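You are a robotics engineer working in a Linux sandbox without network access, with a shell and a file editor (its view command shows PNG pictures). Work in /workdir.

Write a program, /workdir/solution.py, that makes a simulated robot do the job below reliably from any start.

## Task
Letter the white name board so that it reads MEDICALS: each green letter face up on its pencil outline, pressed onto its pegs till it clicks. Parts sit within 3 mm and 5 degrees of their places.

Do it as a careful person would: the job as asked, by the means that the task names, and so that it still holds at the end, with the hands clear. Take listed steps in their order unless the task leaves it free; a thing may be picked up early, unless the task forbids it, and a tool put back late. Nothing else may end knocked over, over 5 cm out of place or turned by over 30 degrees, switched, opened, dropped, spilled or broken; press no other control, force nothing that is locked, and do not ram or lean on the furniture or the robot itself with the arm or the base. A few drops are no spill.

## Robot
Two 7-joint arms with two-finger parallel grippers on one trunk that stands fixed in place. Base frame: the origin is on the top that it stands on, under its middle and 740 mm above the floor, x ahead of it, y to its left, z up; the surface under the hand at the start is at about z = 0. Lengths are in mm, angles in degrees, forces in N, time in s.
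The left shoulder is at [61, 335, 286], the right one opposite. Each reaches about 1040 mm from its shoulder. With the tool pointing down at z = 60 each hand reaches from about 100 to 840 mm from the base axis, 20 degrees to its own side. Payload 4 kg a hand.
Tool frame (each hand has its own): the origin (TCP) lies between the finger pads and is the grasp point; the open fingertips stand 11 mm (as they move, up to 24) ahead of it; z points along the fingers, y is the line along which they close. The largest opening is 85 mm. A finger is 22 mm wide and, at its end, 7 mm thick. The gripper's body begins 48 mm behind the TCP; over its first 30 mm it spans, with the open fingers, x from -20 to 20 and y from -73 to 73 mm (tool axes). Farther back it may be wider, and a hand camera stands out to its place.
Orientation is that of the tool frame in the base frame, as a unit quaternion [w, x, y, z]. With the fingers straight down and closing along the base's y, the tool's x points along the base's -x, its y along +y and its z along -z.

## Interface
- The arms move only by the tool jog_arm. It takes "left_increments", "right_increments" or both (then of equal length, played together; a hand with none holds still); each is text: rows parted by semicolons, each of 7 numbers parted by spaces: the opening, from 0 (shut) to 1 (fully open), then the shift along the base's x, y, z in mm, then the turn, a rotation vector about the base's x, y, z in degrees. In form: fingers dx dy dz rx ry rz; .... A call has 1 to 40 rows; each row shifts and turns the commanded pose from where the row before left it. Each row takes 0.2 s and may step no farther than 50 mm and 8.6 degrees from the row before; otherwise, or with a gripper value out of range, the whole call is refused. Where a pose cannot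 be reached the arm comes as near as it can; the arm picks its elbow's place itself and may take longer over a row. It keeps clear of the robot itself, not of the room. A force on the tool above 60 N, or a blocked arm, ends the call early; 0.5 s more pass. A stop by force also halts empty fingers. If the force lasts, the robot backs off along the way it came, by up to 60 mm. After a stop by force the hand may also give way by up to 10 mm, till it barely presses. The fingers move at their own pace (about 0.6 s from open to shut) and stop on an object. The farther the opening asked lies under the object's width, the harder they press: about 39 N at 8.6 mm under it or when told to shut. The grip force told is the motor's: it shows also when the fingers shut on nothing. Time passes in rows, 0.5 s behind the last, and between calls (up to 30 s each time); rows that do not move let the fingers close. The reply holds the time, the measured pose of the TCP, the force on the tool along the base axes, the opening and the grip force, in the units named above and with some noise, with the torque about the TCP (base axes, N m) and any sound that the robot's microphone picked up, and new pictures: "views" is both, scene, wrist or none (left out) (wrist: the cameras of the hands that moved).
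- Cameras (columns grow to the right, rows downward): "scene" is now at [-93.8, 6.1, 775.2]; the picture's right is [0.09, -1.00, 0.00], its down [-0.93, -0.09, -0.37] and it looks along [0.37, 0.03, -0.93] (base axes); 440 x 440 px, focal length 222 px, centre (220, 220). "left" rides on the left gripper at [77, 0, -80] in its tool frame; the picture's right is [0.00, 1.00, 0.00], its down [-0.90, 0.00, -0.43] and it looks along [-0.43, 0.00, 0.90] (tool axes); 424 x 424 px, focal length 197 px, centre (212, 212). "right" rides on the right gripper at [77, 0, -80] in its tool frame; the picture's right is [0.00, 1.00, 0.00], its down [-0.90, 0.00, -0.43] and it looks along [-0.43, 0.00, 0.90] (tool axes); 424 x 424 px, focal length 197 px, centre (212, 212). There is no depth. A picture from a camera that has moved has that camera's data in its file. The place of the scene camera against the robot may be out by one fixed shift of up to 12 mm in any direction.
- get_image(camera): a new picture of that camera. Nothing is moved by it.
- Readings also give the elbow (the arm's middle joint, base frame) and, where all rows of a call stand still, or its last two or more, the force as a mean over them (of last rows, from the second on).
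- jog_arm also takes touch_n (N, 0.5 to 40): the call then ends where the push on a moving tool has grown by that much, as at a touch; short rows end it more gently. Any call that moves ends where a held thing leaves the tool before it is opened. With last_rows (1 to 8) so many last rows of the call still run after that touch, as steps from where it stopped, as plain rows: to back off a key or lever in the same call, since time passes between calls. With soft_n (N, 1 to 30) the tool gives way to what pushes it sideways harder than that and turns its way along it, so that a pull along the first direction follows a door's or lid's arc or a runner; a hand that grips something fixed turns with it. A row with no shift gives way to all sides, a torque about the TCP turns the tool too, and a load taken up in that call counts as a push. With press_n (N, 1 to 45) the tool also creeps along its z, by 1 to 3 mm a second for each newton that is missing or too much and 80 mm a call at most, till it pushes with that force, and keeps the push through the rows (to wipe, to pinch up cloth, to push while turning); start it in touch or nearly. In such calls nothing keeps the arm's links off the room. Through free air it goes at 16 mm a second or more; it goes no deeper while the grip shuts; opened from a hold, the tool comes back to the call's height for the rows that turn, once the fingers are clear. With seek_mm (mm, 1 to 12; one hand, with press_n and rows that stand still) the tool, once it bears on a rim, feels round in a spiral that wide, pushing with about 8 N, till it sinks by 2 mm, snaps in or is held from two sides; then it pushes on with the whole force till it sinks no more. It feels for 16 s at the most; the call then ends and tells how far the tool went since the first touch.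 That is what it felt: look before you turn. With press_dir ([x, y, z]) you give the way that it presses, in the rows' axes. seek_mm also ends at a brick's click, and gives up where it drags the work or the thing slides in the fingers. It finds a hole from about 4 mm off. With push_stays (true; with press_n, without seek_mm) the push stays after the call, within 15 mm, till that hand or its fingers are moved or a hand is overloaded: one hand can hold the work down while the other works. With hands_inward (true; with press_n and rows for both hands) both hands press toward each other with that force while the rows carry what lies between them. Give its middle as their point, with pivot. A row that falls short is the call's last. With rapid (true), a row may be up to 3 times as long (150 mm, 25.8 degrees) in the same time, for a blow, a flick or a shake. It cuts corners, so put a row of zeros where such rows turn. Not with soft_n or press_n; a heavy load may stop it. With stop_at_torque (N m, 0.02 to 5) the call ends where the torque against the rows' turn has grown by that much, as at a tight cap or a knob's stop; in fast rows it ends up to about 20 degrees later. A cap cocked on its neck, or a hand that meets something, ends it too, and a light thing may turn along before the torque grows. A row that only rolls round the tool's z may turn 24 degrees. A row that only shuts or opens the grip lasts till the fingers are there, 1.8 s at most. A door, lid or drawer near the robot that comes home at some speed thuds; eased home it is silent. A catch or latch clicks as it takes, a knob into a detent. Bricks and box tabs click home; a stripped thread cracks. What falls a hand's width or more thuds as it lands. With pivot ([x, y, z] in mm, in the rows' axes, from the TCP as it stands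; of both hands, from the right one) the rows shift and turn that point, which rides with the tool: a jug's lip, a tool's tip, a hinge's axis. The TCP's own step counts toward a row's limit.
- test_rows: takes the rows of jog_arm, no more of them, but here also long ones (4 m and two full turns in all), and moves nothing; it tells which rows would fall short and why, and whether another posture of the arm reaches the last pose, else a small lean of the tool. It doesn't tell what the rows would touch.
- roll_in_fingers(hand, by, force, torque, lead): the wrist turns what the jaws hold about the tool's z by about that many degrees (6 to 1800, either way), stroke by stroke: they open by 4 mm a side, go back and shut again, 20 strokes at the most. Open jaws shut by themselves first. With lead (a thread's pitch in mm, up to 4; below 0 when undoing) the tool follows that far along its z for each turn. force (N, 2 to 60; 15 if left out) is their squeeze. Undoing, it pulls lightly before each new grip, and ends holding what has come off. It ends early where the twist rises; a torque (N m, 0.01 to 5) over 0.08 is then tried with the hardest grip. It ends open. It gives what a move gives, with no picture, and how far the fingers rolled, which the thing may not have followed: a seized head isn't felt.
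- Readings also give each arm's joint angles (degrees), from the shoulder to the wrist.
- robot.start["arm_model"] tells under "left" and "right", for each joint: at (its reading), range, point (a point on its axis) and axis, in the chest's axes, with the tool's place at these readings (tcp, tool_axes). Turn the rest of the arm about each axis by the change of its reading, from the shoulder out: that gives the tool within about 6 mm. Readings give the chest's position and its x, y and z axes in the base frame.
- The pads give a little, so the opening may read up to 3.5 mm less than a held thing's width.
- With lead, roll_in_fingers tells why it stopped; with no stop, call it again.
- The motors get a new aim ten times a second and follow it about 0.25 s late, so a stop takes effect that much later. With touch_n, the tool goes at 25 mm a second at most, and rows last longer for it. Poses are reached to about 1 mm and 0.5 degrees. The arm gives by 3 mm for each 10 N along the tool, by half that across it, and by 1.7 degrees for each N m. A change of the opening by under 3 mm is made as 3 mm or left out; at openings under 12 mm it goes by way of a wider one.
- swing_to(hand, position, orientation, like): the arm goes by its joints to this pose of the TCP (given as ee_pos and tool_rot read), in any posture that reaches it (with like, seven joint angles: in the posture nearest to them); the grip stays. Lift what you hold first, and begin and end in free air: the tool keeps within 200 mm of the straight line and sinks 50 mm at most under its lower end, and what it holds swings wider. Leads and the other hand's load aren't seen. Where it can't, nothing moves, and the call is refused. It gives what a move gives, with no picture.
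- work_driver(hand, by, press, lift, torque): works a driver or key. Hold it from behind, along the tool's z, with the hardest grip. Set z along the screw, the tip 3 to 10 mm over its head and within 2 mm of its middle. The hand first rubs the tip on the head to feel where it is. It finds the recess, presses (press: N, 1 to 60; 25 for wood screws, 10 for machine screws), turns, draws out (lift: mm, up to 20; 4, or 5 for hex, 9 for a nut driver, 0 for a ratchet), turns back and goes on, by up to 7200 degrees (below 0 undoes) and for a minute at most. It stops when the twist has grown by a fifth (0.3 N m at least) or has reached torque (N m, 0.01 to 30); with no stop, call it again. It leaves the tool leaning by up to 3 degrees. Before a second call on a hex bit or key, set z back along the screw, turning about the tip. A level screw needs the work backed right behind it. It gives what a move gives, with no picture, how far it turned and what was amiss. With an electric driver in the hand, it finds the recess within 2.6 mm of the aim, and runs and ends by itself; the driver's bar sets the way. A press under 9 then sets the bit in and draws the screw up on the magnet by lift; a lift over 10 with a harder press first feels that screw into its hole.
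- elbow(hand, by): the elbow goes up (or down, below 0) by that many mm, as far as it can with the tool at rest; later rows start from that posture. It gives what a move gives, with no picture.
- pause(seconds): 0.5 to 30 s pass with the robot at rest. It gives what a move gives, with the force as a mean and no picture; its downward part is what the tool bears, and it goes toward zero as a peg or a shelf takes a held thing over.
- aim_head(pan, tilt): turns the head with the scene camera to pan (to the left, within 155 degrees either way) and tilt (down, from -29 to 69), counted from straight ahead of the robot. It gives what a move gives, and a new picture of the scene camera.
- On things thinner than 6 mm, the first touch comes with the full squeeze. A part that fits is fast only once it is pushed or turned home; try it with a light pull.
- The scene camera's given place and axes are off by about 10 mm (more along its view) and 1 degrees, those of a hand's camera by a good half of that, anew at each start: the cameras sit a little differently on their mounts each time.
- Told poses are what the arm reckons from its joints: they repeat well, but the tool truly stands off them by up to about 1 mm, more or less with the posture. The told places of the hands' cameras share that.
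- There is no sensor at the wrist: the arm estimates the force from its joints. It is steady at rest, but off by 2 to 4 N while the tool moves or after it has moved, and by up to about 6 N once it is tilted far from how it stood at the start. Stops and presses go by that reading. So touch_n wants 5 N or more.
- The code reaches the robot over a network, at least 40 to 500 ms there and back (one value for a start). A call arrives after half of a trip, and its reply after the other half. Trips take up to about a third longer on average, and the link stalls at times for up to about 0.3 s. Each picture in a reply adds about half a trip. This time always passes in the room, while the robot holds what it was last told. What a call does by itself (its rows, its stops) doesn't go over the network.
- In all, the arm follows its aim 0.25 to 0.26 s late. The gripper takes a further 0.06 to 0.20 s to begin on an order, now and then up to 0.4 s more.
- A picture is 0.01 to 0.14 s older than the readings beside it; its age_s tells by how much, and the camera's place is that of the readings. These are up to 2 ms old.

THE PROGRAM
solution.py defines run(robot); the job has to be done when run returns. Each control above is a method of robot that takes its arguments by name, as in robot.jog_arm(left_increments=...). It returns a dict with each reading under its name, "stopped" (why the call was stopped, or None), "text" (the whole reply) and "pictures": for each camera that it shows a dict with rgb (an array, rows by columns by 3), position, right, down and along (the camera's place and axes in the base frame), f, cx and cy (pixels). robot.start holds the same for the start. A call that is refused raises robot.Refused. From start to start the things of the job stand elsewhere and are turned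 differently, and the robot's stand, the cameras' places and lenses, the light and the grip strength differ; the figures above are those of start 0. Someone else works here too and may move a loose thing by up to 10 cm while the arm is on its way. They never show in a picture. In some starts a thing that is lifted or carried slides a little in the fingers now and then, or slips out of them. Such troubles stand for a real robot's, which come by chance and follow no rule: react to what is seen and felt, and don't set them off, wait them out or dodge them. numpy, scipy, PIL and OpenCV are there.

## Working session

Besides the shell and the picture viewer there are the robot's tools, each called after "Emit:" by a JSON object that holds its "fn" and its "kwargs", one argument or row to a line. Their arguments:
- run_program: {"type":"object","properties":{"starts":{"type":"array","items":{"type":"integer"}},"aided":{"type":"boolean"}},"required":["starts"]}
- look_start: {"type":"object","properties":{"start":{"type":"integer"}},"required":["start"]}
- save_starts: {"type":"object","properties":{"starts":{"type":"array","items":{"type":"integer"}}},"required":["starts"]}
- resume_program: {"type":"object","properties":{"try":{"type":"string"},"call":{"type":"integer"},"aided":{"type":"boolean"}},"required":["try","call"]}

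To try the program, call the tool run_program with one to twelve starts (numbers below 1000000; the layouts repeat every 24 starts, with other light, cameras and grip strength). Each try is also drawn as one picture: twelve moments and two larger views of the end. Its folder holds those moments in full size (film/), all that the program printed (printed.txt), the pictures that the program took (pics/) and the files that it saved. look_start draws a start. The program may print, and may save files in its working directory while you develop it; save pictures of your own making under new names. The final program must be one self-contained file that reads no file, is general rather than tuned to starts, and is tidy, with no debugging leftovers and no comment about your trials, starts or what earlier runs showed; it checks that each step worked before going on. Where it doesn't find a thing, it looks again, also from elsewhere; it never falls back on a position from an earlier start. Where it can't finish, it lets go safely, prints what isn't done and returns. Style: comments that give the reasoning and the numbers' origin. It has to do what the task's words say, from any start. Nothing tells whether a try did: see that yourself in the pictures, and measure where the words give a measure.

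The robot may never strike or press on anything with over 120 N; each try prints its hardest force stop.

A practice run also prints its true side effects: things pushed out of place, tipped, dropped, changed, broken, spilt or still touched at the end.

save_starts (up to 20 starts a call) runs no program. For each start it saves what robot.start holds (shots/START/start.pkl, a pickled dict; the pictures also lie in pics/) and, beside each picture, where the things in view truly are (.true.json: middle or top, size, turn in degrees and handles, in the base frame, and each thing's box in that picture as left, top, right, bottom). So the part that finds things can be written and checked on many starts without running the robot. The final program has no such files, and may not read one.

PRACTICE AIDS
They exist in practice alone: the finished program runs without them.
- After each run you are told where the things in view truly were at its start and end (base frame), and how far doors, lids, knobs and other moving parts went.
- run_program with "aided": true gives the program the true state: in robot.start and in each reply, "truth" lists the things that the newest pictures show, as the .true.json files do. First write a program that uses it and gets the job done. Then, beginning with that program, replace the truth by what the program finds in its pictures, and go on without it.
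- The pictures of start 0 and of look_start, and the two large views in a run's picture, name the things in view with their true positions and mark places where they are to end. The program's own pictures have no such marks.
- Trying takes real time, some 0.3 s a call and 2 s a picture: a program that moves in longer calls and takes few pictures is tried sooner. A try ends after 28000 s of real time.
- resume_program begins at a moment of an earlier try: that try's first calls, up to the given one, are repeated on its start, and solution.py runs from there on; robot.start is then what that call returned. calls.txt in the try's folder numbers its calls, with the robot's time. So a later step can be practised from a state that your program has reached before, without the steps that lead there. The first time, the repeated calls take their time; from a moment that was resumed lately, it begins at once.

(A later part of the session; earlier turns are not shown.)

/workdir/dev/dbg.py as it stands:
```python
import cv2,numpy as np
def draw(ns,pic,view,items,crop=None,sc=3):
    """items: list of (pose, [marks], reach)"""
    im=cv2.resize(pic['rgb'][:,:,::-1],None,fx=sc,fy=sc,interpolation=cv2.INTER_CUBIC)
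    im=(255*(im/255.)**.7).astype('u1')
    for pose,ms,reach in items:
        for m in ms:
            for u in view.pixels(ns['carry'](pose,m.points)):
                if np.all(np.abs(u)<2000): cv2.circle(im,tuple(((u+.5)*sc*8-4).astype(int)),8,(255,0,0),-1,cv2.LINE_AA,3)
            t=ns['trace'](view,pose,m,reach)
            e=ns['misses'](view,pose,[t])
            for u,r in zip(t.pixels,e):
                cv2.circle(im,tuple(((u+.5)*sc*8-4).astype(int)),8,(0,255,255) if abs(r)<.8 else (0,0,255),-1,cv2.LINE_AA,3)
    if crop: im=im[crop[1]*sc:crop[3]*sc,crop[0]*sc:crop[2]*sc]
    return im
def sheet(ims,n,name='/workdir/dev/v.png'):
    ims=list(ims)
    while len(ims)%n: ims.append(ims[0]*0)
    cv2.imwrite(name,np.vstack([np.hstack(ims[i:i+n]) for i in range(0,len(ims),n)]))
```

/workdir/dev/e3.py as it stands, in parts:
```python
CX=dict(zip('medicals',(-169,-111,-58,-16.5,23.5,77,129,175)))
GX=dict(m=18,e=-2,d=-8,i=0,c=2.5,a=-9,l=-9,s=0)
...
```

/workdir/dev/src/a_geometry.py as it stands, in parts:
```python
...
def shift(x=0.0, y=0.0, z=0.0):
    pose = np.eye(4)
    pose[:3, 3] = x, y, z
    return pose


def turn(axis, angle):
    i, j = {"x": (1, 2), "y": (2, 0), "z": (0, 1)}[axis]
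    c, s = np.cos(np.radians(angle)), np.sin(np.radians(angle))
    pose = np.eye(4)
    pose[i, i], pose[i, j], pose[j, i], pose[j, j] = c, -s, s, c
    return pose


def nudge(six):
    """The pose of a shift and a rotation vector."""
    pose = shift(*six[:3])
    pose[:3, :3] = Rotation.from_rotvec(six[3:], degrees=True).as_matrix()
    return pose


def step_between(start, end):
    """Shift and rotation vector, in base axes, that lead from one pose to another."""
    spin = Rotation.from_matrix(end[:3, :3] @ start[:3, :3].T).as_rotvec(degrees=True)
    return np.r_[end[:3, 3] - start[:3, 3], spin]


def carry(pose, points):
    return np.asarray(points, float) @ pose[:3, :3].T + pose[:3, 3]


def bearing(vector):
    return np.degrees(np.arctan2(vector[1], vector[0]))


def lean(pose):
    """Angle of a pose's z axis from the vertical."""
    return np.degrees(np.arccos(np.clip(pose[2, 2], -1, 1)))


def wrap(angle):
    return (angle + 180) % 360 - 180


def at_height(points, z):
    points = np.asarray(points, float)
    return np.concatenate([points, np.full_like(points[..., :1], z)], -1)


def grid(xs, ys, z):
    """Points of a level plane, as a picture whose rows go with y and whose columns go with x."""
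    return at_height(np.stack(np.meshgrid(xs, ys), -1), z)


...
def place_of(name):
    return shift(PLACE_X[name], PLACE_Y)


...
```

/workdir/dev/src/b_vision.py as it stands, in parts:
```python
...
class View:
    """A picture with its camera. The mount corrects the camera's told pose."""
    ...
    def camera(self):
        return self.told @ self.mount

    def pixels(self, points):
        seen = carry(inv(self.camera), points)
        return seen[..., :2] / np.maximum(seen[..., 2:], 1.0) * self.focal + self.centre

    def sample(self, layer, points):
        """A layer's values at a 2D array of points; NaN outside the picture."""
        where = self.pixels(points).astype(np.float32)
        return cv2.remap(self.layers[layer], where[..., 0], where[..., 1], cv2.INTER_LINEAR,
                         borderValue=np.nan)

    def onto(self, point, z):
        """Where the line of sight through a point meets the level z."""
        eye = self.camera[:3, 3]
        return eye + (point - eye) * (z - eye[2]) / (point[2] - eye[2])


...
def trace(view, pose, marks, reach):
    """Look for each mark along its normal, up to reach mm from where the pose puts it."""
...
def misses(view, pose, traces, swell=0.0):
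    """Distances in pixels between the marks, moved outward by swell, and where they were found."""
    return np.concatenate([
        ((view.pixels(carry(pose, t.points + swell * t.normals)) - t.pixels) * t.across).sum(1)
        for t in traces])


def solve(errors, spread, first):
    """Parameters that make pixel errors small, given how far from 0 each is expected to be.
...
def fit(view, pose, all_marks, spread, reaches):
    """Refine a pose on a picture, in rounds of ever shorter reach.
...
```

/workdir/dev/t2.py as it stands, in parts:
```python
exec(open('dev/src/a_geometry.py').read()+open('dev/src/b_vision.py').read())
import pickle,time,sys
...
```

View /workdir/dev/v.png

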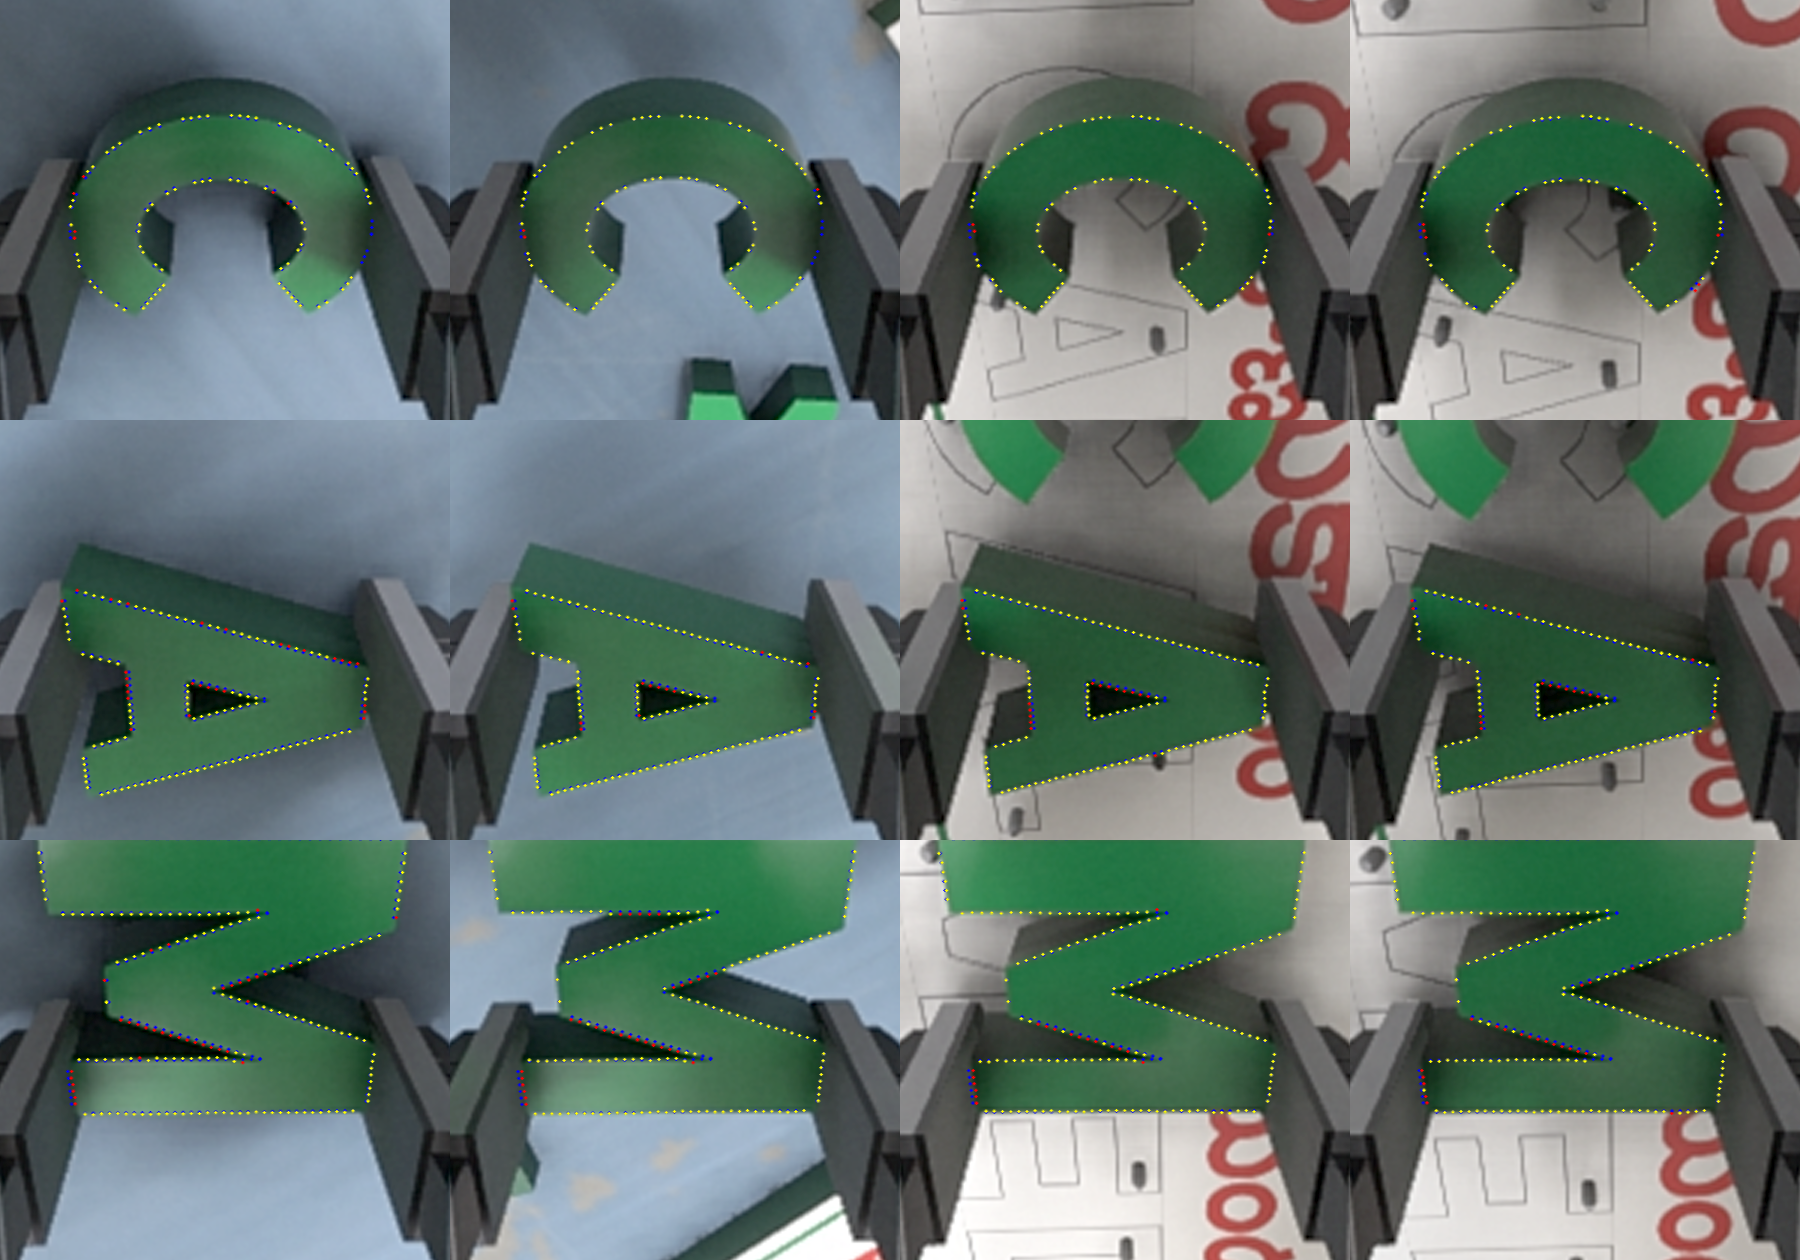

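```bash
cd /workdir/dev/src; cat > c_find.py <<'E'


# ---------------------------------------------------------------- finding the board

def table_seen(view, points):
    """Where the blue table shows. Its blueness is 0.04 to 0.19; white things stay below 0."""
    return (view.sample("blue", points) > 0.03) & (view.sample("grey", points) > 45)


def guess_board(view, middle, span):
    """The board's pose to about 5 mm, within span of middle, or None.

    A model of a white board with red writing along its top, ringed by table, is tried at all
    places and headings. Whatever is dark or out of the picture counts neither for nor against.
    """
    cell, half = 5.0, 55
    steps = np.arange(-span - half * cell, span + half * cell + 1, cell)
    points = grid(middle[0] + steps, middle[1] + steps, BOARD_TOP)
    table = table_seen(view, points)
    light = view.sample("light", points)
    white = ((light > 110) & ~table).astype(np.float32) - table
    red = np.nan_to_num(np.clip(view.sample("red", points) / (light + 20) * 3 - 0.3, 0, 1))
    local = grid(*[np.arange(-half, half + 1) * cell] * 2, 0)
    best = (0.0, None)
    for heading in range(0, 360, 3):
        x, y, _ = np.moveaxis(carry(turn("z", -heading), local), -1, 0)
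        out = np.maximum(np.abs(x) - BOARD_HALF[0], np.abs(y) - BOARD_HALF[1])
        inside, ring = out < 0, (out > 0) & (out < 30)
        writing = (np.abs(x) < 137) & (y > 15) & (y < 48)
        shape = inside / inside.sum() - ring / ring.sum()
        paint = writing / writing.sum() - 2 * (inside & ~writing) / inside.sum()
        score = (cv2.matchTemplate(white, shape.astype(np.float32), cv2.TM_CCORR) / 2
                 + cv2.matchTemplate(red, paint.astype(np.float32), cv2.TM_CCORR))
        _, top, _, (column, row) = cv2.minMaxLoc(score)
        if top > best[0]:
            best = (top, shift(*points[row + half, column + half]) @ turn("z", heading))
    guess_board.score = best[0]
    return best[1] if best[0] > 0.5 else None


def fit_board(view, pose, marks, rough=False):
    """The board as this picture shows it, or None if its markings aren't near the given pose."""
    if rough:
        # Only the border is far enough from other lines for a wide search.
        pose = fit(view, pose, [BAND], (8, 8, 6, 1, 1, 2, 0.01), (14, 8, 4)).pose
    found = fit(view, pose, marks, (3, 3, 2, 0.5, 0.5, 1, 0.05), (5, 3, 2))
    fit_board.last = found
    return found.pose if found.share_x > 0.55 and found.firm_x > 20 else None


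def calibrate(views, poses, marks):
    """The camera's mount and the board's pose from views of it, each with its own fitted pose.

    The board lies level at a known height. Seen from several headings and places, only the true
    mount makes it stand still. Also returns the largest disagreement in mm that is left.
    """
    traces = [[trace(view, pose, m, 2) for m in marks] for view, pose in zip(views, poses)]
    start = level(poses[0], BOARD_TOP)

    def errors(x):
        for view in views:
            view.mount = nudge(x[:6])
        board = start @ nudge((x[6], x[7], 0, 0, 0, x[8]))
        return [misses(view, board, t) for view, t in zip(views, traces)]

    spread = np.array((10, 10, 10, 2, 2, 2, 20, 20, 3), float)
    x = least_squares(lambda x: np.r_[np.concatenate(errors(x * spread)), x], np.zeros(9),
                      loss="soft_l1").x * spread
    x = solve(lambda x: np.concatenate(errors(x)), spread, x)
    worst = max(np.percentile(np.abs(e), 80) for e in errors(x))
    return nudge(x[:6]), start @ nudge((x[6], x[7], 0, 0, 0, x[8])), worst


def level(pose, z):
    return shift(*pose[:2, 3], z) @ turn("z", bearing(pose[:, 0]))


def learn_writing(views, poses):
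    """Marks on the edges of the board's red writing, which no letter ever covers."""
    cell = 0.5
    points = grid(np.arange(-200, 200, cell), np.arange(10, 56, cell), 0)
    total = weights = 1e-9
    for view, pose in zip(views, poses):
        spots = carry(pose, points)
        light = view.sample("light", spots)
        # Near views count most; fingers in the way are dark.
        weight = (light > 70) * (200 / norm(spots - view.camera[:3, 3], axis=-1)) ** 6
        total = total + weight * np.nan_to_num(view.sample("red", spots))
        weights = weights + weight
    red = cv2.GaussianBlur(total / weights, (0, 0), 1.0)
    edge = (np.percentile(red, 97) + np.percentile(red, 30)) / 2
    down, right = np.gradient(red, cell)
    slope = np.hypot(right, down) + 1e-9
    away = (red - edge) / slope
    rows, columns = np.nonzero((np.abs(away) < cell / 2) & (slope > 0.3 * edge))
    rows, columns = rows[::5], columns[::5]
    normals = at_height(-np.stack([right, down], -1) / slope[..., None], 0)[rows, columns]
    return Marks(points[rows, columns] + normals * away[rows, columns, None], normals, "red", 0.0)


# ---------------------------------------------------------------- finding the letters

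CELL = 2.0   # of the rectified pictures in which letters are read
KEYS = [(name, heading) for name in WORD for heading in range(0, 360, 6)]


def stencil(name, heading):
    """A letter's face on 40 x 40 cells, with zero mean and unit length, for correlation."""
    fine = np.zeros((320, 320), np.uint8)
    rings = [carry(turn("z", heading), at_height(ring, 0))[:, :2] for ring in OUTLINES[name]]
    cv2.fillPoly(fine, [np.round(ring * 8 / CELL + 159.5).astype(np.int32) for ring in rings], 255)
    face = cv2.resize(fine, (40, 40), interpolation=cv2.INTER_AREA).ravel().astype(np.float32)
    return (face - face.mean()) / norm(face - face.mean())


STENCILS = np.array([stencil(*key) for key in KEYS])


def green_patches(view, points, cell):
    """Masks of the green patches of about a letter's size among a grid of points."""
    green = np.nan_to_num(view.sample("green", points))
    mask = (green > 8) & (green > 0.16 * np.nan_to_num(view.sample("grey", points)))
    # 5 mm drops the board's border (3 mm) and keeps the letters' strokes (11 mm).
    size = int(5 / cell) + 1
    mask = cv2.morphologyEx(mask.astype(np.uint8), cv2.MORPH_OPEN, np.ones((size, size)))
    count, labels, stats, _ = cv2.connectedComponentsWithStats(mask)
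    return [labels == k for k in range(1, count)
            if 250 < stats[k, cv2.CC_STAT_AREA] * cell ** 2 < 9000]


def read_letter(view, plane, names):
    """The name and pose of the letter whose back is on a plane, near the plane's origin."""
    steps = (np.arange(60) - 29.5) * CELL
    green = np.nan_to_num(view.sample("green", carry(plane, grid(steps, steps, THICK))))
    # Faces are more than twice as green as the letters' sides.
    face = np.clip(green / max(np.percentile(green[15:45, 15:45], 93), 10), 0.3, 0.7)
    windows = np.lib.stride_tricks.sliding_window_view(face, (40, 40)).reshape(-1, 1600)
    windows = windows - windows.mean(1, keepdims=True)
    match = windows @ STENCILS.T / (norm(windows, axis=1, keepdims=True) + 1e-3)
    options = []
    for name in names:
        columns = [k for k, key in enumerate(KEYS) if key[0] == name]
        window, k = np.unravel_index(match[:, columns].argmax(), (len(match), len(columns)))
        row, column = divmod(window, 21)
        pose = shift((column - 10) * CELL, (row - 10) * CELL) @ turn("z", KEYS[columns[k]][1])
        options.append((match[window, columns[k]], name, plane @ pose))
    return sorted(options, key=lambda option: -option[0])
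E
cd /workdir; cat > dev/load.py <<'E'
import glob,pickle,time,sys,json
sys.path.insert(0,'/workdir/dev')
_src=''.join(open(f).read() for f in sorted(glob.glob('/workdir/dev/src/*.py')))
open('/workdir/dev/all.py','w').write(_src)
exec(compile(_src,'/workdir/dev/all.py','exec'))
from dbg import *
np.set_printoptions(precision=2,suppress=True,linewidth=170)
def shot(s):
    p=pickle.load(open(f'/workdir/shots/{s}/start.pkl','rb')); T={}
    for c in ('scene','left','right'):
        d=json.load(open(f'/workdir/shots/{s}/pics/000_{c}.true.json'))
        for t in (d['things'] if isinstance(d,dict) else d): T[t['name']]=t
    return p,T
E
cat > dev/t3.py <<'E'
exec(open('dev/load.py').read())
for s in range(24):
    p,T=shot(s); b=T['name board']; B=shift(*b['centre'][:2],18)@turn('z',b['yaw'])
    out=[]
    for c in ('scene','left','right'):
        v=View(p['pictures'][c]); t=time.time()
        g=guess_board(v,(450,100),600) if c=='scene' else guess_board(v,B[:2,3]+20,100)
        out.append(f"{c} {guess_board.score:.2f} {None if g is None else np.round(step_between(B,g)[[0,1,5]])} {time.time()-t:.1f}s")
    print(s,' | '.join(out))
E
python3 dev/t3.py
```

```text
0 scene 1.12 [ 9.  3. -1.] 0.3s | left 0.17 None 0.3s | right 0.20 None 0.3s
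1 scene 1.32 [-24.   5.  -2.] 0.3s | left 0.29 None 0.3s | right 0.52 [  0. -15.   1.] 0.3s
2 scene 1.34 [-1. 23. -1.] 0.3s | left 0.98 [ 0.  5. -1.] 0.3s | right 0.29 None 0.3s
3 scene 1.24 [-4.  0. -0.] 0.3s | left 0.95 [ 0.  5. -0.] 0.3s | right 0.86 [ 15. -20.  -0.] 0.3s
4 scene 1.16 [ -3. -14.  -0.] 0.3s | left 0.16 None 0.3s | right 0.15 None 0.3s
5 scene 1.09 [ 17. -22.   3.] 0.3s | left 0.10 None 0.3s | right 1.09 [ 5.  5. -0.] 0.3s
6 scene 1.10 [ 25. -18.  -2.] 0.3s | left 0.56 [ 0. 35. -2.] 0.3s | right 0.58 [ 5. -5. -2.] 0.3s
7 scene 1.09 [ 0. -1.  1.] 0.3s | left 0.17 None 0.3s | right 0.07 None 0.3s
8 scene 1.10 [-16.  15.   0.] 0.3s | left 1.02 [-10.  -5.   0.] 0.3s | right 0.46 None 0.3s
9 scene 1.29 [-1.  1. -1.] 0.3s | left 0.17 None 0.3s | right 0.43 None 0.3s
10 scene 1.12 [10. 39. -0.] 0.3s | left 1.07 [ 0.  5. -0.] 0.3s | right 0.24 None 0.2s
11 scene 1.25 [ 2. 13.  1.] 0.3s | left 1.07 [5. 0. 1.] 0.2s | right 0.12 None 0.2s
12 scene 1.17 [15. -9. -1.] 0.3s | left 0.57 [15. 20. -4.] 0.2s | right 0.59 [20. -5. -4.] 0.2s
13 scene 1.10 [ 9. -9.  1.] 0.3s | left 0.15 None 0.3s | right 0.17 None 0.2s
14 scene 1.10 [16. 18. -0.] 0.3s | left 0.32 None 0.3s | right 0.65 [-5. -5. -0.] 0.3s
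15 scene 1.02 [21.  9. -1.] 0.4s | left 0.98 [-10.   5.  -1.] 0.3s | right 1.15 [ 0. -5. -1.] 0.3s
16 scene 1.13 [ 6.  9. -0.] 0.3s | left 0.56 [ 5.  0. -0.] 0.2s | right 0.75 [ 5. -5. -0.] 0.3s
17 scene 1.30 [-27.  19.  -0.] 0.3s | left 0.14 None 0.3s | right 0.62 [15.  0. -0.] 0.2s
18 scene 1.25 [ 9. -1.  1.] 0.3s | left 0.20 None 0.3s | right 0.22 None 0.3s
19 scene 1.26 [16.  5. -0.] 0.3s | left 0.18 None 0.2s | right 0.57 [  5. -20.  -0.] 0.3s
20 scene 1.39 [14.  3.  2.] 0.3s | left 0.36 None 0.3s | right 0.32 None 0.3s
21 scene 1.05 [ -2. -13.  -1.] 0.3s | left 1.05 [ 0.  0. -1.] 0.3s | right 0.68 [ 0.  0. -1.] 0.3s
22 scene 1.14 [-5. 12.  0.] 0.3s | left 0.29 None 0.3s | right 0.21 None 0.2s
23 scene 1.26 [ -2. -19.  -2.] 0.3s | left 1.18 [0. 5. 1.] 0.3s | right 0.24 None 0.3s
```

```bash
cd /workdir; cat > dev/t4.py <<'E'
exec(open('dev/load.py').read())
def stat(v,T,tag):
    t=T['letter i']; P=shift(*t['centre'][:2],0)@turn('z',t['yaw'])
    steps=np.arange(-60,61,2.); pts=carry(P,grid(steps,steps,13))
    ms=[m for m in green_patches(v,pts,2) if norm(np.argwhere(m).mean(0)-30)<10]
    u=v.pixels(P[:3,3])
    if not(10<u[0]<414 and 10<u[1]<414): return
    if not ms: print(tag,'none',u); return
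    m=ms[0]; g=v.sample('green',pts); gr=v.sample('grey',pts); mat=np.nanmedian(np.where(table_seen(v,pts),gr,np.nan))
    r,c=np.argwhere(m).mean(0).round().astype(int)
    prof=g[r-6:r+7,c-7:c+8].mean(0)/mat
    eye=carry(inv(P),v.camera[:3,3])
    oth=[]
    for n in 'medcals':
        if 'letter '+n not in T: continue
        q=np.array(T['letter '+n]['centre']); s=np.arange(-30,31,2.); pp=grid(q[0]+s,q[1]+s,16); a=v.sample('green',pp)
        if np.isfinite(a).all() and (a>8).mean()>.2: oth.append(np.percentile(a[a>8],80)/np.nanmedian(np.where(table_seen(v,pp),v.sample('grey',pp),np.nan)))
    print(tag,'eye',np.round(np.degrees(np.arctan2(eye[:2],eye[2]))),'mat %.0f'%mat,np.round(prof*100).astype(int),np.round(oth,2))
for s in range(24):
    p,T=shot(s)
    for c in ('left','right'):
        if 'letter i' in T: stat(View(p['pictures'][c]),T,f'{s} {c[0]}')
for f in ('004_start0','005_start2','005_start11'):
    L=pickle.load(open(f'runs/{f}/log.pkl','rb')); p,T=shot(int(f.split('start')[1]))
    for i,l in enumerate(L): stat(View(l['pic']),T,f'{f} {i}')
E
python3 dev/t4.py 2>&1 | grep -v -i warn
```

```text
  print(tag,'eye',np.round(np.degrees(np.arctan2(eye[:2],eye[2]))),'mat %.0f'%mat,np.round(prof*100).astype(int),np.round(oth,2))
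0 l none [148.25  37.95]
1 r eye [-16.   1.] mat 97 [ 3  6 12 19 24 26 26 26 25 25 23 16  8  4  3] [0.89 0.85 1.01]
2 l eye [ 41. -24.] mat 94 [14 21 26 29 30 31 31 33 36 40 42 41 37 28 18] [1.04 1.03 0.98 0.93 0.87 0.75 0.9 ]
2 r eye [3. 8.] mat 116 [ 2  2  4  8 15 20 20 20 20 20 19 16  9  4  3] [0.91 0.66 0.87]
3 l none [ 70.49 220.16]
3 r eye [-26.  -0.] mat 87 [ 1  4  9 15 21 24 25 25 25 24 20 14  8  3  1] [0.83 0.86 0.83 0.94]
4 r eye [-0. -8.] mat 117 [ 0  1  6 13 19 21 21 21 22 20 16  9  3  0  0] [0.87 0.3  0.62 0.92]
5 r eye [-14.  -8.] mat 63 [ 4  7 14 21 27 30 31 31 30 29 24 15  8  3  2] [0.91 0.91 1.02 0.91 0.87]
6 r eye [21. -2.] mat 99 [ 4 10 17 21 23 24 25 25 27 30 31 28 19  9  3] [0.96 0.94 0.86 0.6 ]
7 r eye [32.  9.] mat 138 [ 7 14 17 17 17 17 17 17 17 17 19 18 12  4  1] [0.92]
8 l eye [ 9. 40.] mat 135 [ 2  4 10 17 25 28 29 29 29 30 30 28 20 10  4] [0.9  0.95 0.89 0.92 0.76 0.85]
8 r eye [-34.  17.] mat 121 [ 3  5  8 12 17 20 22 23 23 22 20 16 11  7  4] [0.94 0.87 0.81 0.67 0.79]
9 l eye [-31.  12.] mat 126 [ 2  5  9 13 18 22 25 26 27 27 27 24 19 12  6] [0.93 0.86 0.71 0.58 0.79]
9 r eye [ -4. -38.] mat 104 [ 2  4 11 21 28 30 30 30 30 28 22 13  6  3  2] [0.91 0.83 0.9  0.82 0.92]
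10 l none [109.15 290.47]
10 r eye [26. 48.] mat 135 [ 5 10 17 23 27 28 29 30 31 33 33 28 19 10  4] [0.74 0.7 ]
11 l eye [ 19. -31.] mat 102 [ 4  8 17 24 27 29 29 29 30 30 29 24 15  8  4] [0.85 1.01 0.91 0.9  0.86 0.88 0.96]
11 r eye [11. 19.] mat 140 [ 2  3 11 19 21 21 21 21 21 21 20 12  3  1  2] [0.39 0.92 0.75]
12 l eye [-14. -33.] mat 102 [ 3  4  8 17 25 28 29 29 29 28 25 17  9  4  4] [1.05 0.84 0.82 0.79]
12 r eye [21. -7.] mat 98 [ 3  6 12 18 23 25 25 25 24 24 23 21 16  9  4] [0.72 0.85 0.94 0.94 0.96]
13 r eye [-6. -6.] mat 128 [ 2  3  8 15 20 21 21 21 22 21 17 10  4  3  2] [0.99 0.99 0.89 0.94]
14 l eye [13. 31.] mat 155 [ 0  0  3 16 28 30 30 30 30 30 27 16  5  0 -1] [0.46 0.93 0.85 0.91 0.77 0.49]
14 r eye [-12. -15.] mat 139 [ 0  3  8 15 20 22 23 23 23 22 18 10  4  1 -1] [0.94 0.91 0.83 1.06]
15 l eye [ 19. -30.] mat 108 [ 2  7 15 22 26 26 26 26 27 29 30 25 14  5  1] [0.76 0.83 0.94 0.9  0.86 0.75 0.92]
15 r eye [15. 17.] mat 93 [ 3  6 12 17 21 22 23 23 24 25 24 18 11  5  2] [0.9  0.8  0.98 0.91]
16 l eye [ -6. -38.] mat 112 [ 4  4  6 16 27 30 30 30 30 30 27 14  5  4  4] [0.97 0.98 0.99 0.71]
16 r eye [11. 24.] mat 93 [ 4  8 14 20 24 25 25 25 25 26 24 17  8  4  3] [1.08 0.92 0.65 0.98]
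17 l eye [27. 31.] mat 142 [ 2  7 17 24 26 26 26 26 25 22 17 12  6  2  1] [0.84 0.84 0.6  0.28 0.84]
17 r eye [-20.  -6.] mat 118 [ 0  2  5 11 15 18 20 20 20 20 18 14  8  3  0] [0.97 0.82 0.88 0.58 0.8 ]
18 l eye [-8. 41.] mat 159 [ 2  3  8 18 26 27 27 27 27 27 23 14  5  2  2] [0.89 0.87 0.77]
18 r eye [ -7. -20.] mat 123 [ 1  1  4 10 17 20 21 20 20 20 18 13  7  2  1] [0.88 0.37]
19 l eye [-17.  25.] mat 142 [ 0  1  3  8 15 20 23 23 23 23 22 18 12  5  2] [0.66 0.88 0.29 0.71]
19 r eye [  8. -28.] mat 117 [-1  0  5 14 20 22 22 22 22 22 19 12  3 -1 -1] [0.83 0.49 0.68 0.75 0.91]
21 l eye [  4. -35.] mat 106 [ 3  4  7 14 22 27 29 29 29 28 25 18 10  5  3] [0.9  0.95 0.78 0.8  0.96 0.89 0.77]
21 r eye [22.  3.] mat 99 [ 6 10 16 21 24 25 26 26 26 25 24 19 13  7  4] [0.92 0.84 0.85 0.7  0.94]
22 l eye [  5. -34.] mat 125 [ 1  2  8 18 25 27 27 26 27 26 22 12  4  1  2] [0.94 0.98 0.91 0.85 0.88]
22 r eye [21. 32.] mat 123 [ 2  6 13 19 22 23 23 23 23 23 24 20 13  5  2] [0.96 0.78 0.82]
23 l eye [ 33. -20.] mat 126 [13 21 27 29 29 29 30 32 38 45 48 43 29 14  5] [0.94 1.05 1.02 0.98 1.   0.97 0.92]
004_start0 1 eye [30. 17.] mat 115 [ 5 11 17 20 21 22 21 21 22 25 25 21 13  5  1] [0.98 0.94 0.8  1.03 0.86 0.89]
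004_start0 2 none [320.41 273.  ]
004_start0 3 none [348.7  314.04]
004_start0 4 eye [46. 42.] mat 99 [21 27 28 28 28 28 28 30 34 36 35 35 33 26 12] [1.04]
004_start0 5 eye [52. 19.] mat 100 [21 25 26 26 26 26 27 30 34 36 36 35 34 32 28] [0.64]
004_start0 6 none [ 99.95 313.6 ]
004_start0 7 none [ 86.38 339.7 ]
004_start0 8 eye [20.  6.] mat 75 [-1 -1  5 19 20 20 20 19 19 19 20 31 22  1  0] [1.05 0.9  0.89 0.92]
004_start0 9 eye [-13.  39.] mat 142 [                  -1                   -1                    1                    5                   20                   20                   20                   20
                   20                   21                   21 -9223372036854775808 -9223372036854775808 -9223372036854775808 -9223372036854775808] [1.09 0.98 1.04]
004_start0 13 eye [32.  0.] mat 64 [ 3 13 17 17 16 17 18 17 18 31 41 37 27  2  0] []
004_start0 14 eye [-0. 33.] mat 80 [ 1  1  0  4 12 13 13 13 12 13 13 11  2  0  0] [0.89]
005_start2 0 none [ 99.45 267.49]
005_start2 3 none [ 72.24 391.01]
005_start2 4 none [161.57 398.67]
005_start2 14 eye [49. 11.] mat 100 [23 28 30 31 32 32 34 39 43 46 47 46 43 36 24] [1.04 0.96 0.96 0.95 0.96]
005_start2 17 none [ 70.49 391.69]
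005_start2 18 eye [40. 30.] mat 77 [12 22 24 24 25 26 27 28 38 48 47 43 37 21  5] [1.05]
005_start2 19 eye [62. 32.] mat 96 [28 29 29 29 30 34 39 43 44 44 44 43 42 41 41] [1.03]
005_start2 20 none [371.1  354.63]
005_start2 22 none [341.9  398.53]
005_start2 23 eye [ 49. -11.] mat 96 [-9223372036854775808 -9223372036854775808 -9223372036854775808 -9223372036854775808                   31                   33                   39                   44
                   44                   44                   43                   41                   34                   20                    7] [0.98]
005_start2 26 eye [46. 21.] mat 91 [25 32 33 32 32 32 32 38 46 48 47 46 44 40 22] [1.03]
005_start2 27 eye [64.  5.] mat 104 [27 28 30 32 34 37 39 41 41 41 41 41 41 40 39] [0.85 0.97 1.05]
005_start11 0 none [101.39 287.1 ]
005_start11 1 none [157.5  413.65]
005_start11 14 eye [ 47. -36.] mat 136 [ 3  5  7  9 10 13 15 16 16 16 15 12  9  5  3] [0.95 0.94 0.94 0.87]
005_start11 20 none [406.58 359.78]
005_start11 27 none [222.51 332.19]
```

```bash
cd /workdir/dev/src; python3 - <<'E'
s=open('c_find.py').read()
i=s.index('def green_patches')
s=s[:i]+'''def green_patches(view, points, cell, board):
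    """The middles of the green patches of about a letter's size among a grid of points."""
    green = np.nan_to_num(view.sample("green", points))
    mask = (green > 6) & (green > 0.16 * np.nan_to_num(view.sample("grey", points)))
    # The board's own sides are green too.
    mask &= (off_board(board, view.onto(points, 0)) > 3) | (off_board(board, points) < -10)
    # 5 mm drops the board's border (3 mm) and keeps the letters' strokes (11 mm).
    size = int(5 / cell) + 1
    mask = cv2.morphologyEx(mask.astype(np.uint8), cv2.MORPH_OPEN, np.ones((size, size)))
    count, labels, stats, _ = cv2.connectedComponentsWithStats(mask)
    return [points[labels == k].mean(0) for k in range(1, count)
            if 250 < stats[k, cv2.CC_STAT_AREA] * cell ** 2 < 9000]


def off_board(board, points):
    """How far points lie outside the board's outline; below 0 inside."""
    return (np.abs(carry(inv(board), points)[..., :2]) - BOARD_HALF).max(-1)


def match_letters(view, plane, names):
    """For each name its likeness and best pose, its back on a plane near that plane's origin."""
    steps = (np.arange(60) - 29.5) * CELL
    green = np.nan_to_num(view.sample("green", carry(plane, grid(steps, steps, THICK))))
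    # Faces are more than twice as green as the letters' sides.
    face = np.clip(green / max(np.percentile(green[15:45, 15:45], 93), 10), 0.3, 0.7)
    windows = np.lib.stride_tricks.sliding_window_view(face, (40, 40)).reshape(-1, 1600)
    windows = windows - windows.mean(1, keepdims=True)
    likeness = windows @ STENCILS.T / (norm(windows, axis=1, keepdims=True) + 1e-3)
    matches = []
    for name in names:
        own = likeness * [key[0] == name for key in KEYS]
        window, k = np.unravel_index(own.argmax(), own.shape)
        row, column = divmod(window, 21)
        pose = shift((column - 10) * CELL, (row - 10) * CELL) @ turn("z", KEYS[k][1])
        matches.append((own.max(), name, plane @ pose))
    return sorted(matches, key=lambda match: -match[0])


FLAT = (3, 3, 0.7, 0.3, 0.3, 4, 0.2)   # expected errors of a letter that lies on the table
ASKEW = (3, 3, 4, 6, 6, 4, 0.2)        # and of one that may lean on something


def fit_letter(view, name, pose, spread):
    """The letter's exact pose, or None if its outline isn't near the given one."""
    found = fit(view, pose, [FACES[name]], spread, (5, 3, 2, 2))
    fit_letter.last = found
    return found.pose if found.share > 0.7 else None


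def read_bar(view, plane, former):
    """The pose of the I, face up or on its side, if the patch at the plane's origin is a bar.

    Where the picture can't tell to which side the face of a lying I looks, a former pose decides.
    """
    steps = np.arange(-50.0, 51)
    points = carry(plane, grid(steps, steps, 14))
    green = view.sample("green", points)
    table = view.sample("grey", points)[table_seen(view, points)]
    if np.isnan(green[15:-15, 15:-15]).any() or table.size < 500:
        table = view.sample("grey", points)[15:-15, 15:-15]
    green = cv2.GaussianBlur(np.nan_to_num(green), (0, 0), 1.0)
    floor = min(0.55 * np.median(green[47:54, 47:54]), 0.4 * np.nanmedian(table))
    labels = cv2.connectedComponents((green > max(floor, 4)).astype(np.uint8))[1]
    if not labels[50, 50]:
        return None
    cells = np.argwhere(labels == labels[50, 50])[:, ::-1].astype(np.float32) - 50
    middle, size, angle = cv2.minAreaRect(cells)
    width, length = sorted(size)
    if not (48 < length < 72 and 10 < width < 38 and len(cells) > 0.78 * width * length):
        return None
    # The bar's frame has x across it, toward the camera.
    bar = plane @ shift(*middle) @ turn("z", angle if size[0] < size[1] else angle + 90)
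    if carry(inv(bar), view.camera[:3, 3])[0] < 0:
        bar = bar @ turn("z", 180)
    eye = carry(inv(bar), view.camera[:3, 3] - (0, 0, 14))
    slant = np.abs(eye[:2]) / eye[2]
    if width > 22 + THICK * slant[0] or length > 60 + THICK * slant[1]:
        return None
    # The edges far from the camera are those of the top; the near ones may belong to the sides.
    bar = bar @ shift(-width / 2, np.sign(eye[1]) * (27 - length / 2))

    def greenness(x, z):
        return np.mean(view.sample("green", carry(bar, grid([x], np.arange(-18.0, 19), z))))

    # A face that looks up is 0.6 to 1 times as green as the table is bright, a side 0.35 at most.
    top = greenness(6.5, 14)
    if top > 0.45 * np.nanmedian(table):
        return fit_letter(view, "I", bar @ shift(6.5), FLAT)
    if slant[0] > 0.35:
        facing = greenness(THICK, 6.5) > 1.1 * top
    else:
        facing = former is None or former[:3, 2] @ bar[:3, 0] > 0
    return (bar @ shift(THICK / 2, 0, 6.5) @ turn("z", 0 if facing else 180) @ turn("y", 90)
            @ shift(z=-THICK / 2))


def read_letters(view, board, names, known):
    """The poses of those of the named letters that a hand camera's picture shows well."""
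    eye = view.camera[:3, 3]
    steps = np.arange(-330, 331, CELL)
    ahead = view.onto(eye + view.camera[:3, 2], THICK)
    points = grid(ahead[0] + steps, ahead[1] + steps, THICK)
    seated = [carry(board @ place_of(name), (0, 0, THICK)) for name in WORD if name not in names]
    found = {}
    for middle in green_patches(view, points, CELL, board):
        # Beyond 450 mm a stroke is under 5 pixels wide; at a flat angle the sides hide the gaps.
        if norm(middle - eye) > min(450, 2 * (eye[2] - THICK)):
            continue
        raised = view.onto(middle, BOARD_TOP + THICK)
        if any(norm(raised - seat) < 20 for seat in seated):
            continue
        on_board = off_board(board, raised) < 5
        plane = shift(*raised[:2], BOARD_TOP + 2) if on_board else shift(*middle[:2], 0)
        bar = read_bar(view, plane, known.get("I")) if "I" in names else None
        if bar is not None:
            found["I"] = bar
            continue
        matches = match_letters(view, plane, WORD if on_board else WORD.replace("I", ""))
        for likeness, name, pose in matches[:2]:
            if likeness > 0.55 and name in names:
                pose = fit_letter(view, name, pose, ASKEW if on_board else FLAT)
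                if pose is not None:
                    found[name] = pose
                    break
    return found


# ---------------------------------------------------------------- the room

class Room:
    """A map of where any picture has shown bare table, and of the distances to everything else."""

    CELL = 10.0
    POINTS = grid(np.arange(-200, 1300, CELL), np.arange(-1000, 1200, CELL), 0)

    def __init__(self):
        self.seen = np.zeros(self.POINTS.shape[:2], np.uint8)
        self.maps = {}

    def note(self, view, board=None):
        eye = view.camera[:3, 3]
        steep = norm(self.POINTS - eye, axis=-1) < 2.3 * eye[2]
        self.seen |= cv2.medianBlur((table_seen(view, self.POINTS) & steep).astype(np.uint8), 3)
        # Only the largest piece is the table; a window may be blue as well.
        _, labels, stats, _ = cv2.connectedComponentsWithStats(self.seen, connectivity=4)
        if len(stats) < 2:
            return
        bare = (labels == 1 + stats[1:, cv2.CC_STAT_AREA].argmax()).astype(np.uint8)
        table = cv2.fillConvexPoly(0 * bare, cv2.convexHull(cv2.findNonZero(bare)), 1)
        # The small things on the table are under 50 mm high. What is over 170 mm across both ways,
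        # other than the board, may be a wall or stand tall.
        taken = 1 - bare
        if board is not None:
            taken[off_board(board, self.POINTS) < 25] = 0
        tall = cv2.morphologyEx(taken, cv2.MORPH_OPEN, np.ones((17, 17)))
        for name, free in (("low", bare), ("tall", 1 - tall), ("edge", table)):
            self.maps[name] = self.CELL * (cv2.distanceTransform(free, cv2.DIST_L2, 5)
                                           - cv2.distanceTransform(1 - free, cv2.DIST_L2, 5))

    def gap(self, name, points):
        """Distance to the nearest "low" thing, "tall" thing or table "edge"; below 0 beyond it."""
        where = np.round((np.asarray(points)[..., :2] - self.POINTS[0, 0, :2]) / self.CELL)
        where = np.clip(where.astype(int), 0, np.subtract(self.seen.shape[::-1], 1))
        return self.maps[name][where[..., 1], where[..., 0]]
'''
s=s.replace('''    guess_board.score = best[0]
    return best[1] if best[0] > 0.5 else None''','''    guess_board.score = best[0]
    return best[1] if best[0] > 0.6 else None''')
open('c_find.py','w').write(s)
s=open('b_vision.py').read()
s=s.replace('''    def onto(self, point, z):
        """Where the line of sight through a point meets the level z."""
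        eye = self.camera[:3, 3]
        return eye + (point - eye) * (z - eye[2]) / (point[2] - eye[2])''','''    def onto(self, points, z):
        """Where the lines of sight through points meet the level z."""
        eye = self.camera[:3, 3]
        return eye + (points - eye) * (z - eye[2]) / (points[..., 2:] - eye[2])''')
open('b_vision.py','w').write(s)
E
cd /workdir; cat > dev/t5.py <<'E'
exec(open('dev/load.py').read())
def check(v,T,B,tag):
    t0=time.time(); f=read_letters(v,B,WORD,{}); out=[]
    for n,P in f.items():
        t=T.get('letter '+n.lower())
        if t is None: out.append(n+'?'); continue
        c=carry(P,(0,0,8)); e=norm(c[:2]-t['centre'][:2])
        a=wrap(bearing(P[:,2] if lean(P)>60 else P[:,0])-t['yaw'])
        if n=='S': a=(a+90)%180-90
        out.append(f"{n}{'_' if lean(P)>60 else ''}:{e:.0f}/{a:.0f}"+('!!!' if e>20 or abs(a)>8 else ''))
    print(tag,' '.join(out),f'{time.time()-t0:.1f}s')
ims=[]
for s in range(24):
    p,T=shot(s); b=T['name board']; B=shift(*b['centre'][:2],18)@turn('z',b['yaw'])
    R=Room()
    for c in ('scene','left','right'): R.note(View(p['pictures'][c]),B)
    for c in ('left','right'): check(View(p['pictures'][c]),T,B,f'{s}{c[0]}')
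    im=np.stack([(R.maps[k]>0)*255 for k in('low','tall','edge')],-1).astype('u1')
    for q in green_patches(View(p['pictures']['scene']),grid(np.arange(0,1150,4.),np.arange(-700,1000,4.),10),4,guess_board(View(p['pictures']['scene']),(450,100),600)):
        cv2.circle(im,tuple(((q[:2]-R.POINTS[0,0,:2])/10).astype(int)),2,(0,160,0),-1)
    for n in 'medicals':
        if 'letter '+n in T: cv2.circle(im,tuple(((np.array(T['letter '+n]['centre'][:2])-R.POINTS[0,0,:2])/10).astype(int)),4,(255,0,0),1)
    im=cv2.resize(im.transpose(1,0,2)[::-1,::-1].copy(),None,fx=2,fy=2,interpolation=0); cv2.putText(im,str(s),(3,20),0,.7,(255,255,255)); ims.append(im)
sheet(ims,4)
for f in ('004_start0','005_start2','005_start11'):
    L=pickle.load(open(f'runs/{f}/log.pkl','rb')); p,T=shot(int(f.split('start')[1])); b=T['name board']; B=shift(*b['centre'][:2],18)@turn('z',b['yaw'])
    for i,l in enumerate(L): check(View(l['pic']),{t['name']:t for t in l['rd']['truth']},B,f'{f} {i}')
E
python3 dev/t5.py 2>&1 | grep -v -i warn
```

```text
0l E:9/-0 M:8/-0 S:8/0 L:8/1 0.2s
0r A:7/0 L:377/-147!!! E:5/0 M:8/-0 0.3s
1l A:13/-0 M:9/-1 D:11/-1 I_:562/12!!! S:11/-0 L:10/-1 0.3s
1r C:4/-0 I_:4/180!!! E:3/-0 A:3/0 0.2s
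2l A:2/0 S:3/-0 L:4/-0 0.1s
2r I_:2/-0 E:1/-1 M:4/-1 C:3/0 0.1s
3l A:12/1 M:6/0 S:7/-0 L:3/0 0.1s
3r C:12/0 E:12/1 0.1s
4l A:4/0 D:7/-0 I_:556/89!!! S:5/1 0.1s
4r C:11/0 I_:11/1 E:12/1 M:12/-0 0.2s
5l L:6/-0 I_:412/-6!!! S:6/-1 0.2s
5r M:5/-0 I_:1/-180!!! A:1/-0 0.1s
6l E:4/0 M:3/1 S:3/-0 D:2/0 L:6/-1 0.3s
6r I_:4/1 A:3/0 0.1s
7l D:4/-0 I_:603/-130!!! 0.3s
7r I_:10/180!!! C:6/-0 0.1s
8l  0.0s
8r C:7/0 I_:9/1 0.1s
9l D:1/0 I_:156/16!!! S:2/-0 L:5/-0 M:4/1 0.1s
9r C:8/-1 A:6/-0 E:4/-1 D:3/-0 S:0/-0 0.2s
10l  0.0s
10r E:1/1 0.1s
11l A:1/0 M:1/-0 0.1s
11r C:6/0 I_:3/0 S:4/-0 0.2s
12l S:5/-0 A:4/-0 D:4/-0 L:4/-0 0.1s
12r E:3/0 M:4/-0 I_:3/180!!! 0.1s
13l A:7/0 D:7/0 L:7/1 I_:495/73!!! 0.2s
13r E:7/-0 C:7/0 L:419/154!!! I_:7/180!!! A:8/-0 0.2s
14l I_:12/0 E:8/1 A:9/0 M:8/0 S:7/1 D:6/1 L:6/1 0.2s
14r C:7/1 I_:10/-179!!! E:9/0 A:11/-0 0.1s
15l L:9/-0 M:8/0 0.1s
15r C:5/0 I_:5/0 0.0s
16l I_:11/180!!! M:3/-1 D:2/-1 S:2/-1 L:6/-0 0.3s
16r C:5/0 A:4/0 L:525/158!!! E:3/1 I_:3/2 M:1/0 0.2s
17l I_:14/180!!! C:7/2 A:8/1 M:4/1 S:2/-1 0.2s
17r E:11/-1 D:14/0 I_:13/-0 C:12/0 A:13/-0 0.1s
18l S:8/-0 M:8/-0 I_:425/-10!!! D:8/-0 0.2s
18r E:8/1 A:9/1 I_:9/180!!! 0.1s
19l S:6/-1 L:6/1 D:6/0 0.2s
19r C:2/0 E:3/-0 A:4/0 I_:4/-0 0.1s
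20l E:6/0 L:2/1 D:3/1 S:4/-1 0.2s
20r M:4/-0 0.1s
21l M:3/-1 S:4/-0 D:3/0 L:2/0 0.1s
21r C:3/0 E:2/1 A:2/1 I_:2/-179!!! M:1/-0 0.1s
22l A:10/-0 I_:9/0 M:6/-1 S:8/-1 L:10/-0 D:10/-0 0.2s
22r C:1/1 E:3/0 A:3/1 L:550/-53!!! I_:5/-179!!! 0.1s
23l S:4/-0 M:6/1 C:5/0 D:6/0 L:6/0 0.1s
23r E:1/0 A:1/-0 S:2/0 0.2s
004_start0 0 A:7/0 L:377/-148!!! M:8/0 E:5/0 0.3s
004_start0 1 C:5/1 M:3/-0 I_:5/-179!!! 0.1s
004_start0 2 A:2/1 M:10/0 0.2s
004_start0 3 M:9/0 0.1s
004_start0 4 I_:5/0 0.0s
004_start0 5 I_:3/0 0.0s
004_start0 6  0.0s
004_start0 7  0.0s
004_start0 8 M:6/0 I_:7/-0 S:5/1 0.1s
004_start0 9 A:6/0 M:7/-0 E:2/1 0.2s
004_start0 10 E:7/0 0.2s
004_start0 11 C:8/1 A:6/0 M:8/0 0.1s
004_start0 12 A:8/0 0.2s
004_start0 13 I_:6/1 0.1s
004_start0 14 I_:6/180!!! 0.1s
005_start2 0 E:4/-0 M:4/-1 C:5/-1 0.2s
005_start2 1 A:3/0 L:4/-1 0.2s
005_start2 2 A:3/0 0.0s
005_start2 3  0.2s
005_start2 4 E:3/-1 0.2s
005_start2 5  0.1s
005_start2 6  0.1s
005_start2 7 L:415/54!!! C:3/0 A:2/0 0.1s
005_start2 8 A:4/0 0.0s
005_start2 9 C:2/0 A:1/0 L:6/-0 0.2s
005_start2 10 C:2/-0 A:1/0 L:6/-1 0.2s
005_start2 11  0.0s
005_start2 12 E:4/-1 C:3/-0 0.1s
005_start2 13 E:5/-1 A:5/0 0.1s
005_start2 14 E:6/-1 M:3/-1 C:4/-0 A:5/0 0.2s
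005_start2 15 A:5/0 L:5/-0 0.2s
005_start2 16 A:6/0 0.1s
005_start2 17 E:7/-0 C:5/-3 0.1s
005_start2 18 E:7/-1 0.1s
005_start2 19 I:137/-45!!! 0.1s
005_start2 20 E:8/-0 0.1s
005_start2 21 C:5/0 A:5/0 0.2s
005_start2 22  0.1s
005_start2 23 E:5/-1 C:4/-0 0.1s
005_start2 24  0.1s
005_start2 25  0.1s
005_start2 26 I_:4/-2 E:6/-1 0.1s
005_start2 27 E:6/-1 C:7/0 0.1s
005_start11 0 E:2/-0 A:5/0 M:5/0 L:6/1 0.2s
005_start11 1  0.1s
005_start11 2  0.1s
005_start11 3  0.2s
005_start11 4 I:310/-24!!! 0.1s
005_start11 5 L:8/-0 0.1s
005_start11 6 M:3/-0 0.1s
005_start11 7 S:3/0 A:4/0 0.1s
005_start11 8 A:2/0 0.1s
005_start11 9 A:2/1 M:3/-0 L:19/5 0.1s
005_start11 10  0.1s
005_start11 11  0.1s
005_start11 12 A:3/1 M:2/-0 0.2s
005_start11 13 A:4/1 M:4/0 0.1s
005_start11 14 E:6/-0 A:3/0 M:3/0 L:6/1 0.3s
005_start11 15  0.1s
005_start11 16  0.0s
005_start11 17  0.3s
005_start11 18  0.1s
005_start11 19 E:336/133!!! 0.1s
005_start11 20  0.1s
005_start11 21 S:2/0 A:2/0 M:2/-0 0.3s
005_start11 22  0.1s
005_start11 23 E:2/-1 S:1/0 A:2/0 0.2s
005_start11 24  0.1s
005_start11 25  0.0s
005_start11 26 A:2/1 M:1/-0 0.1s
005_start11 27 M:1/-0 0.1s
```

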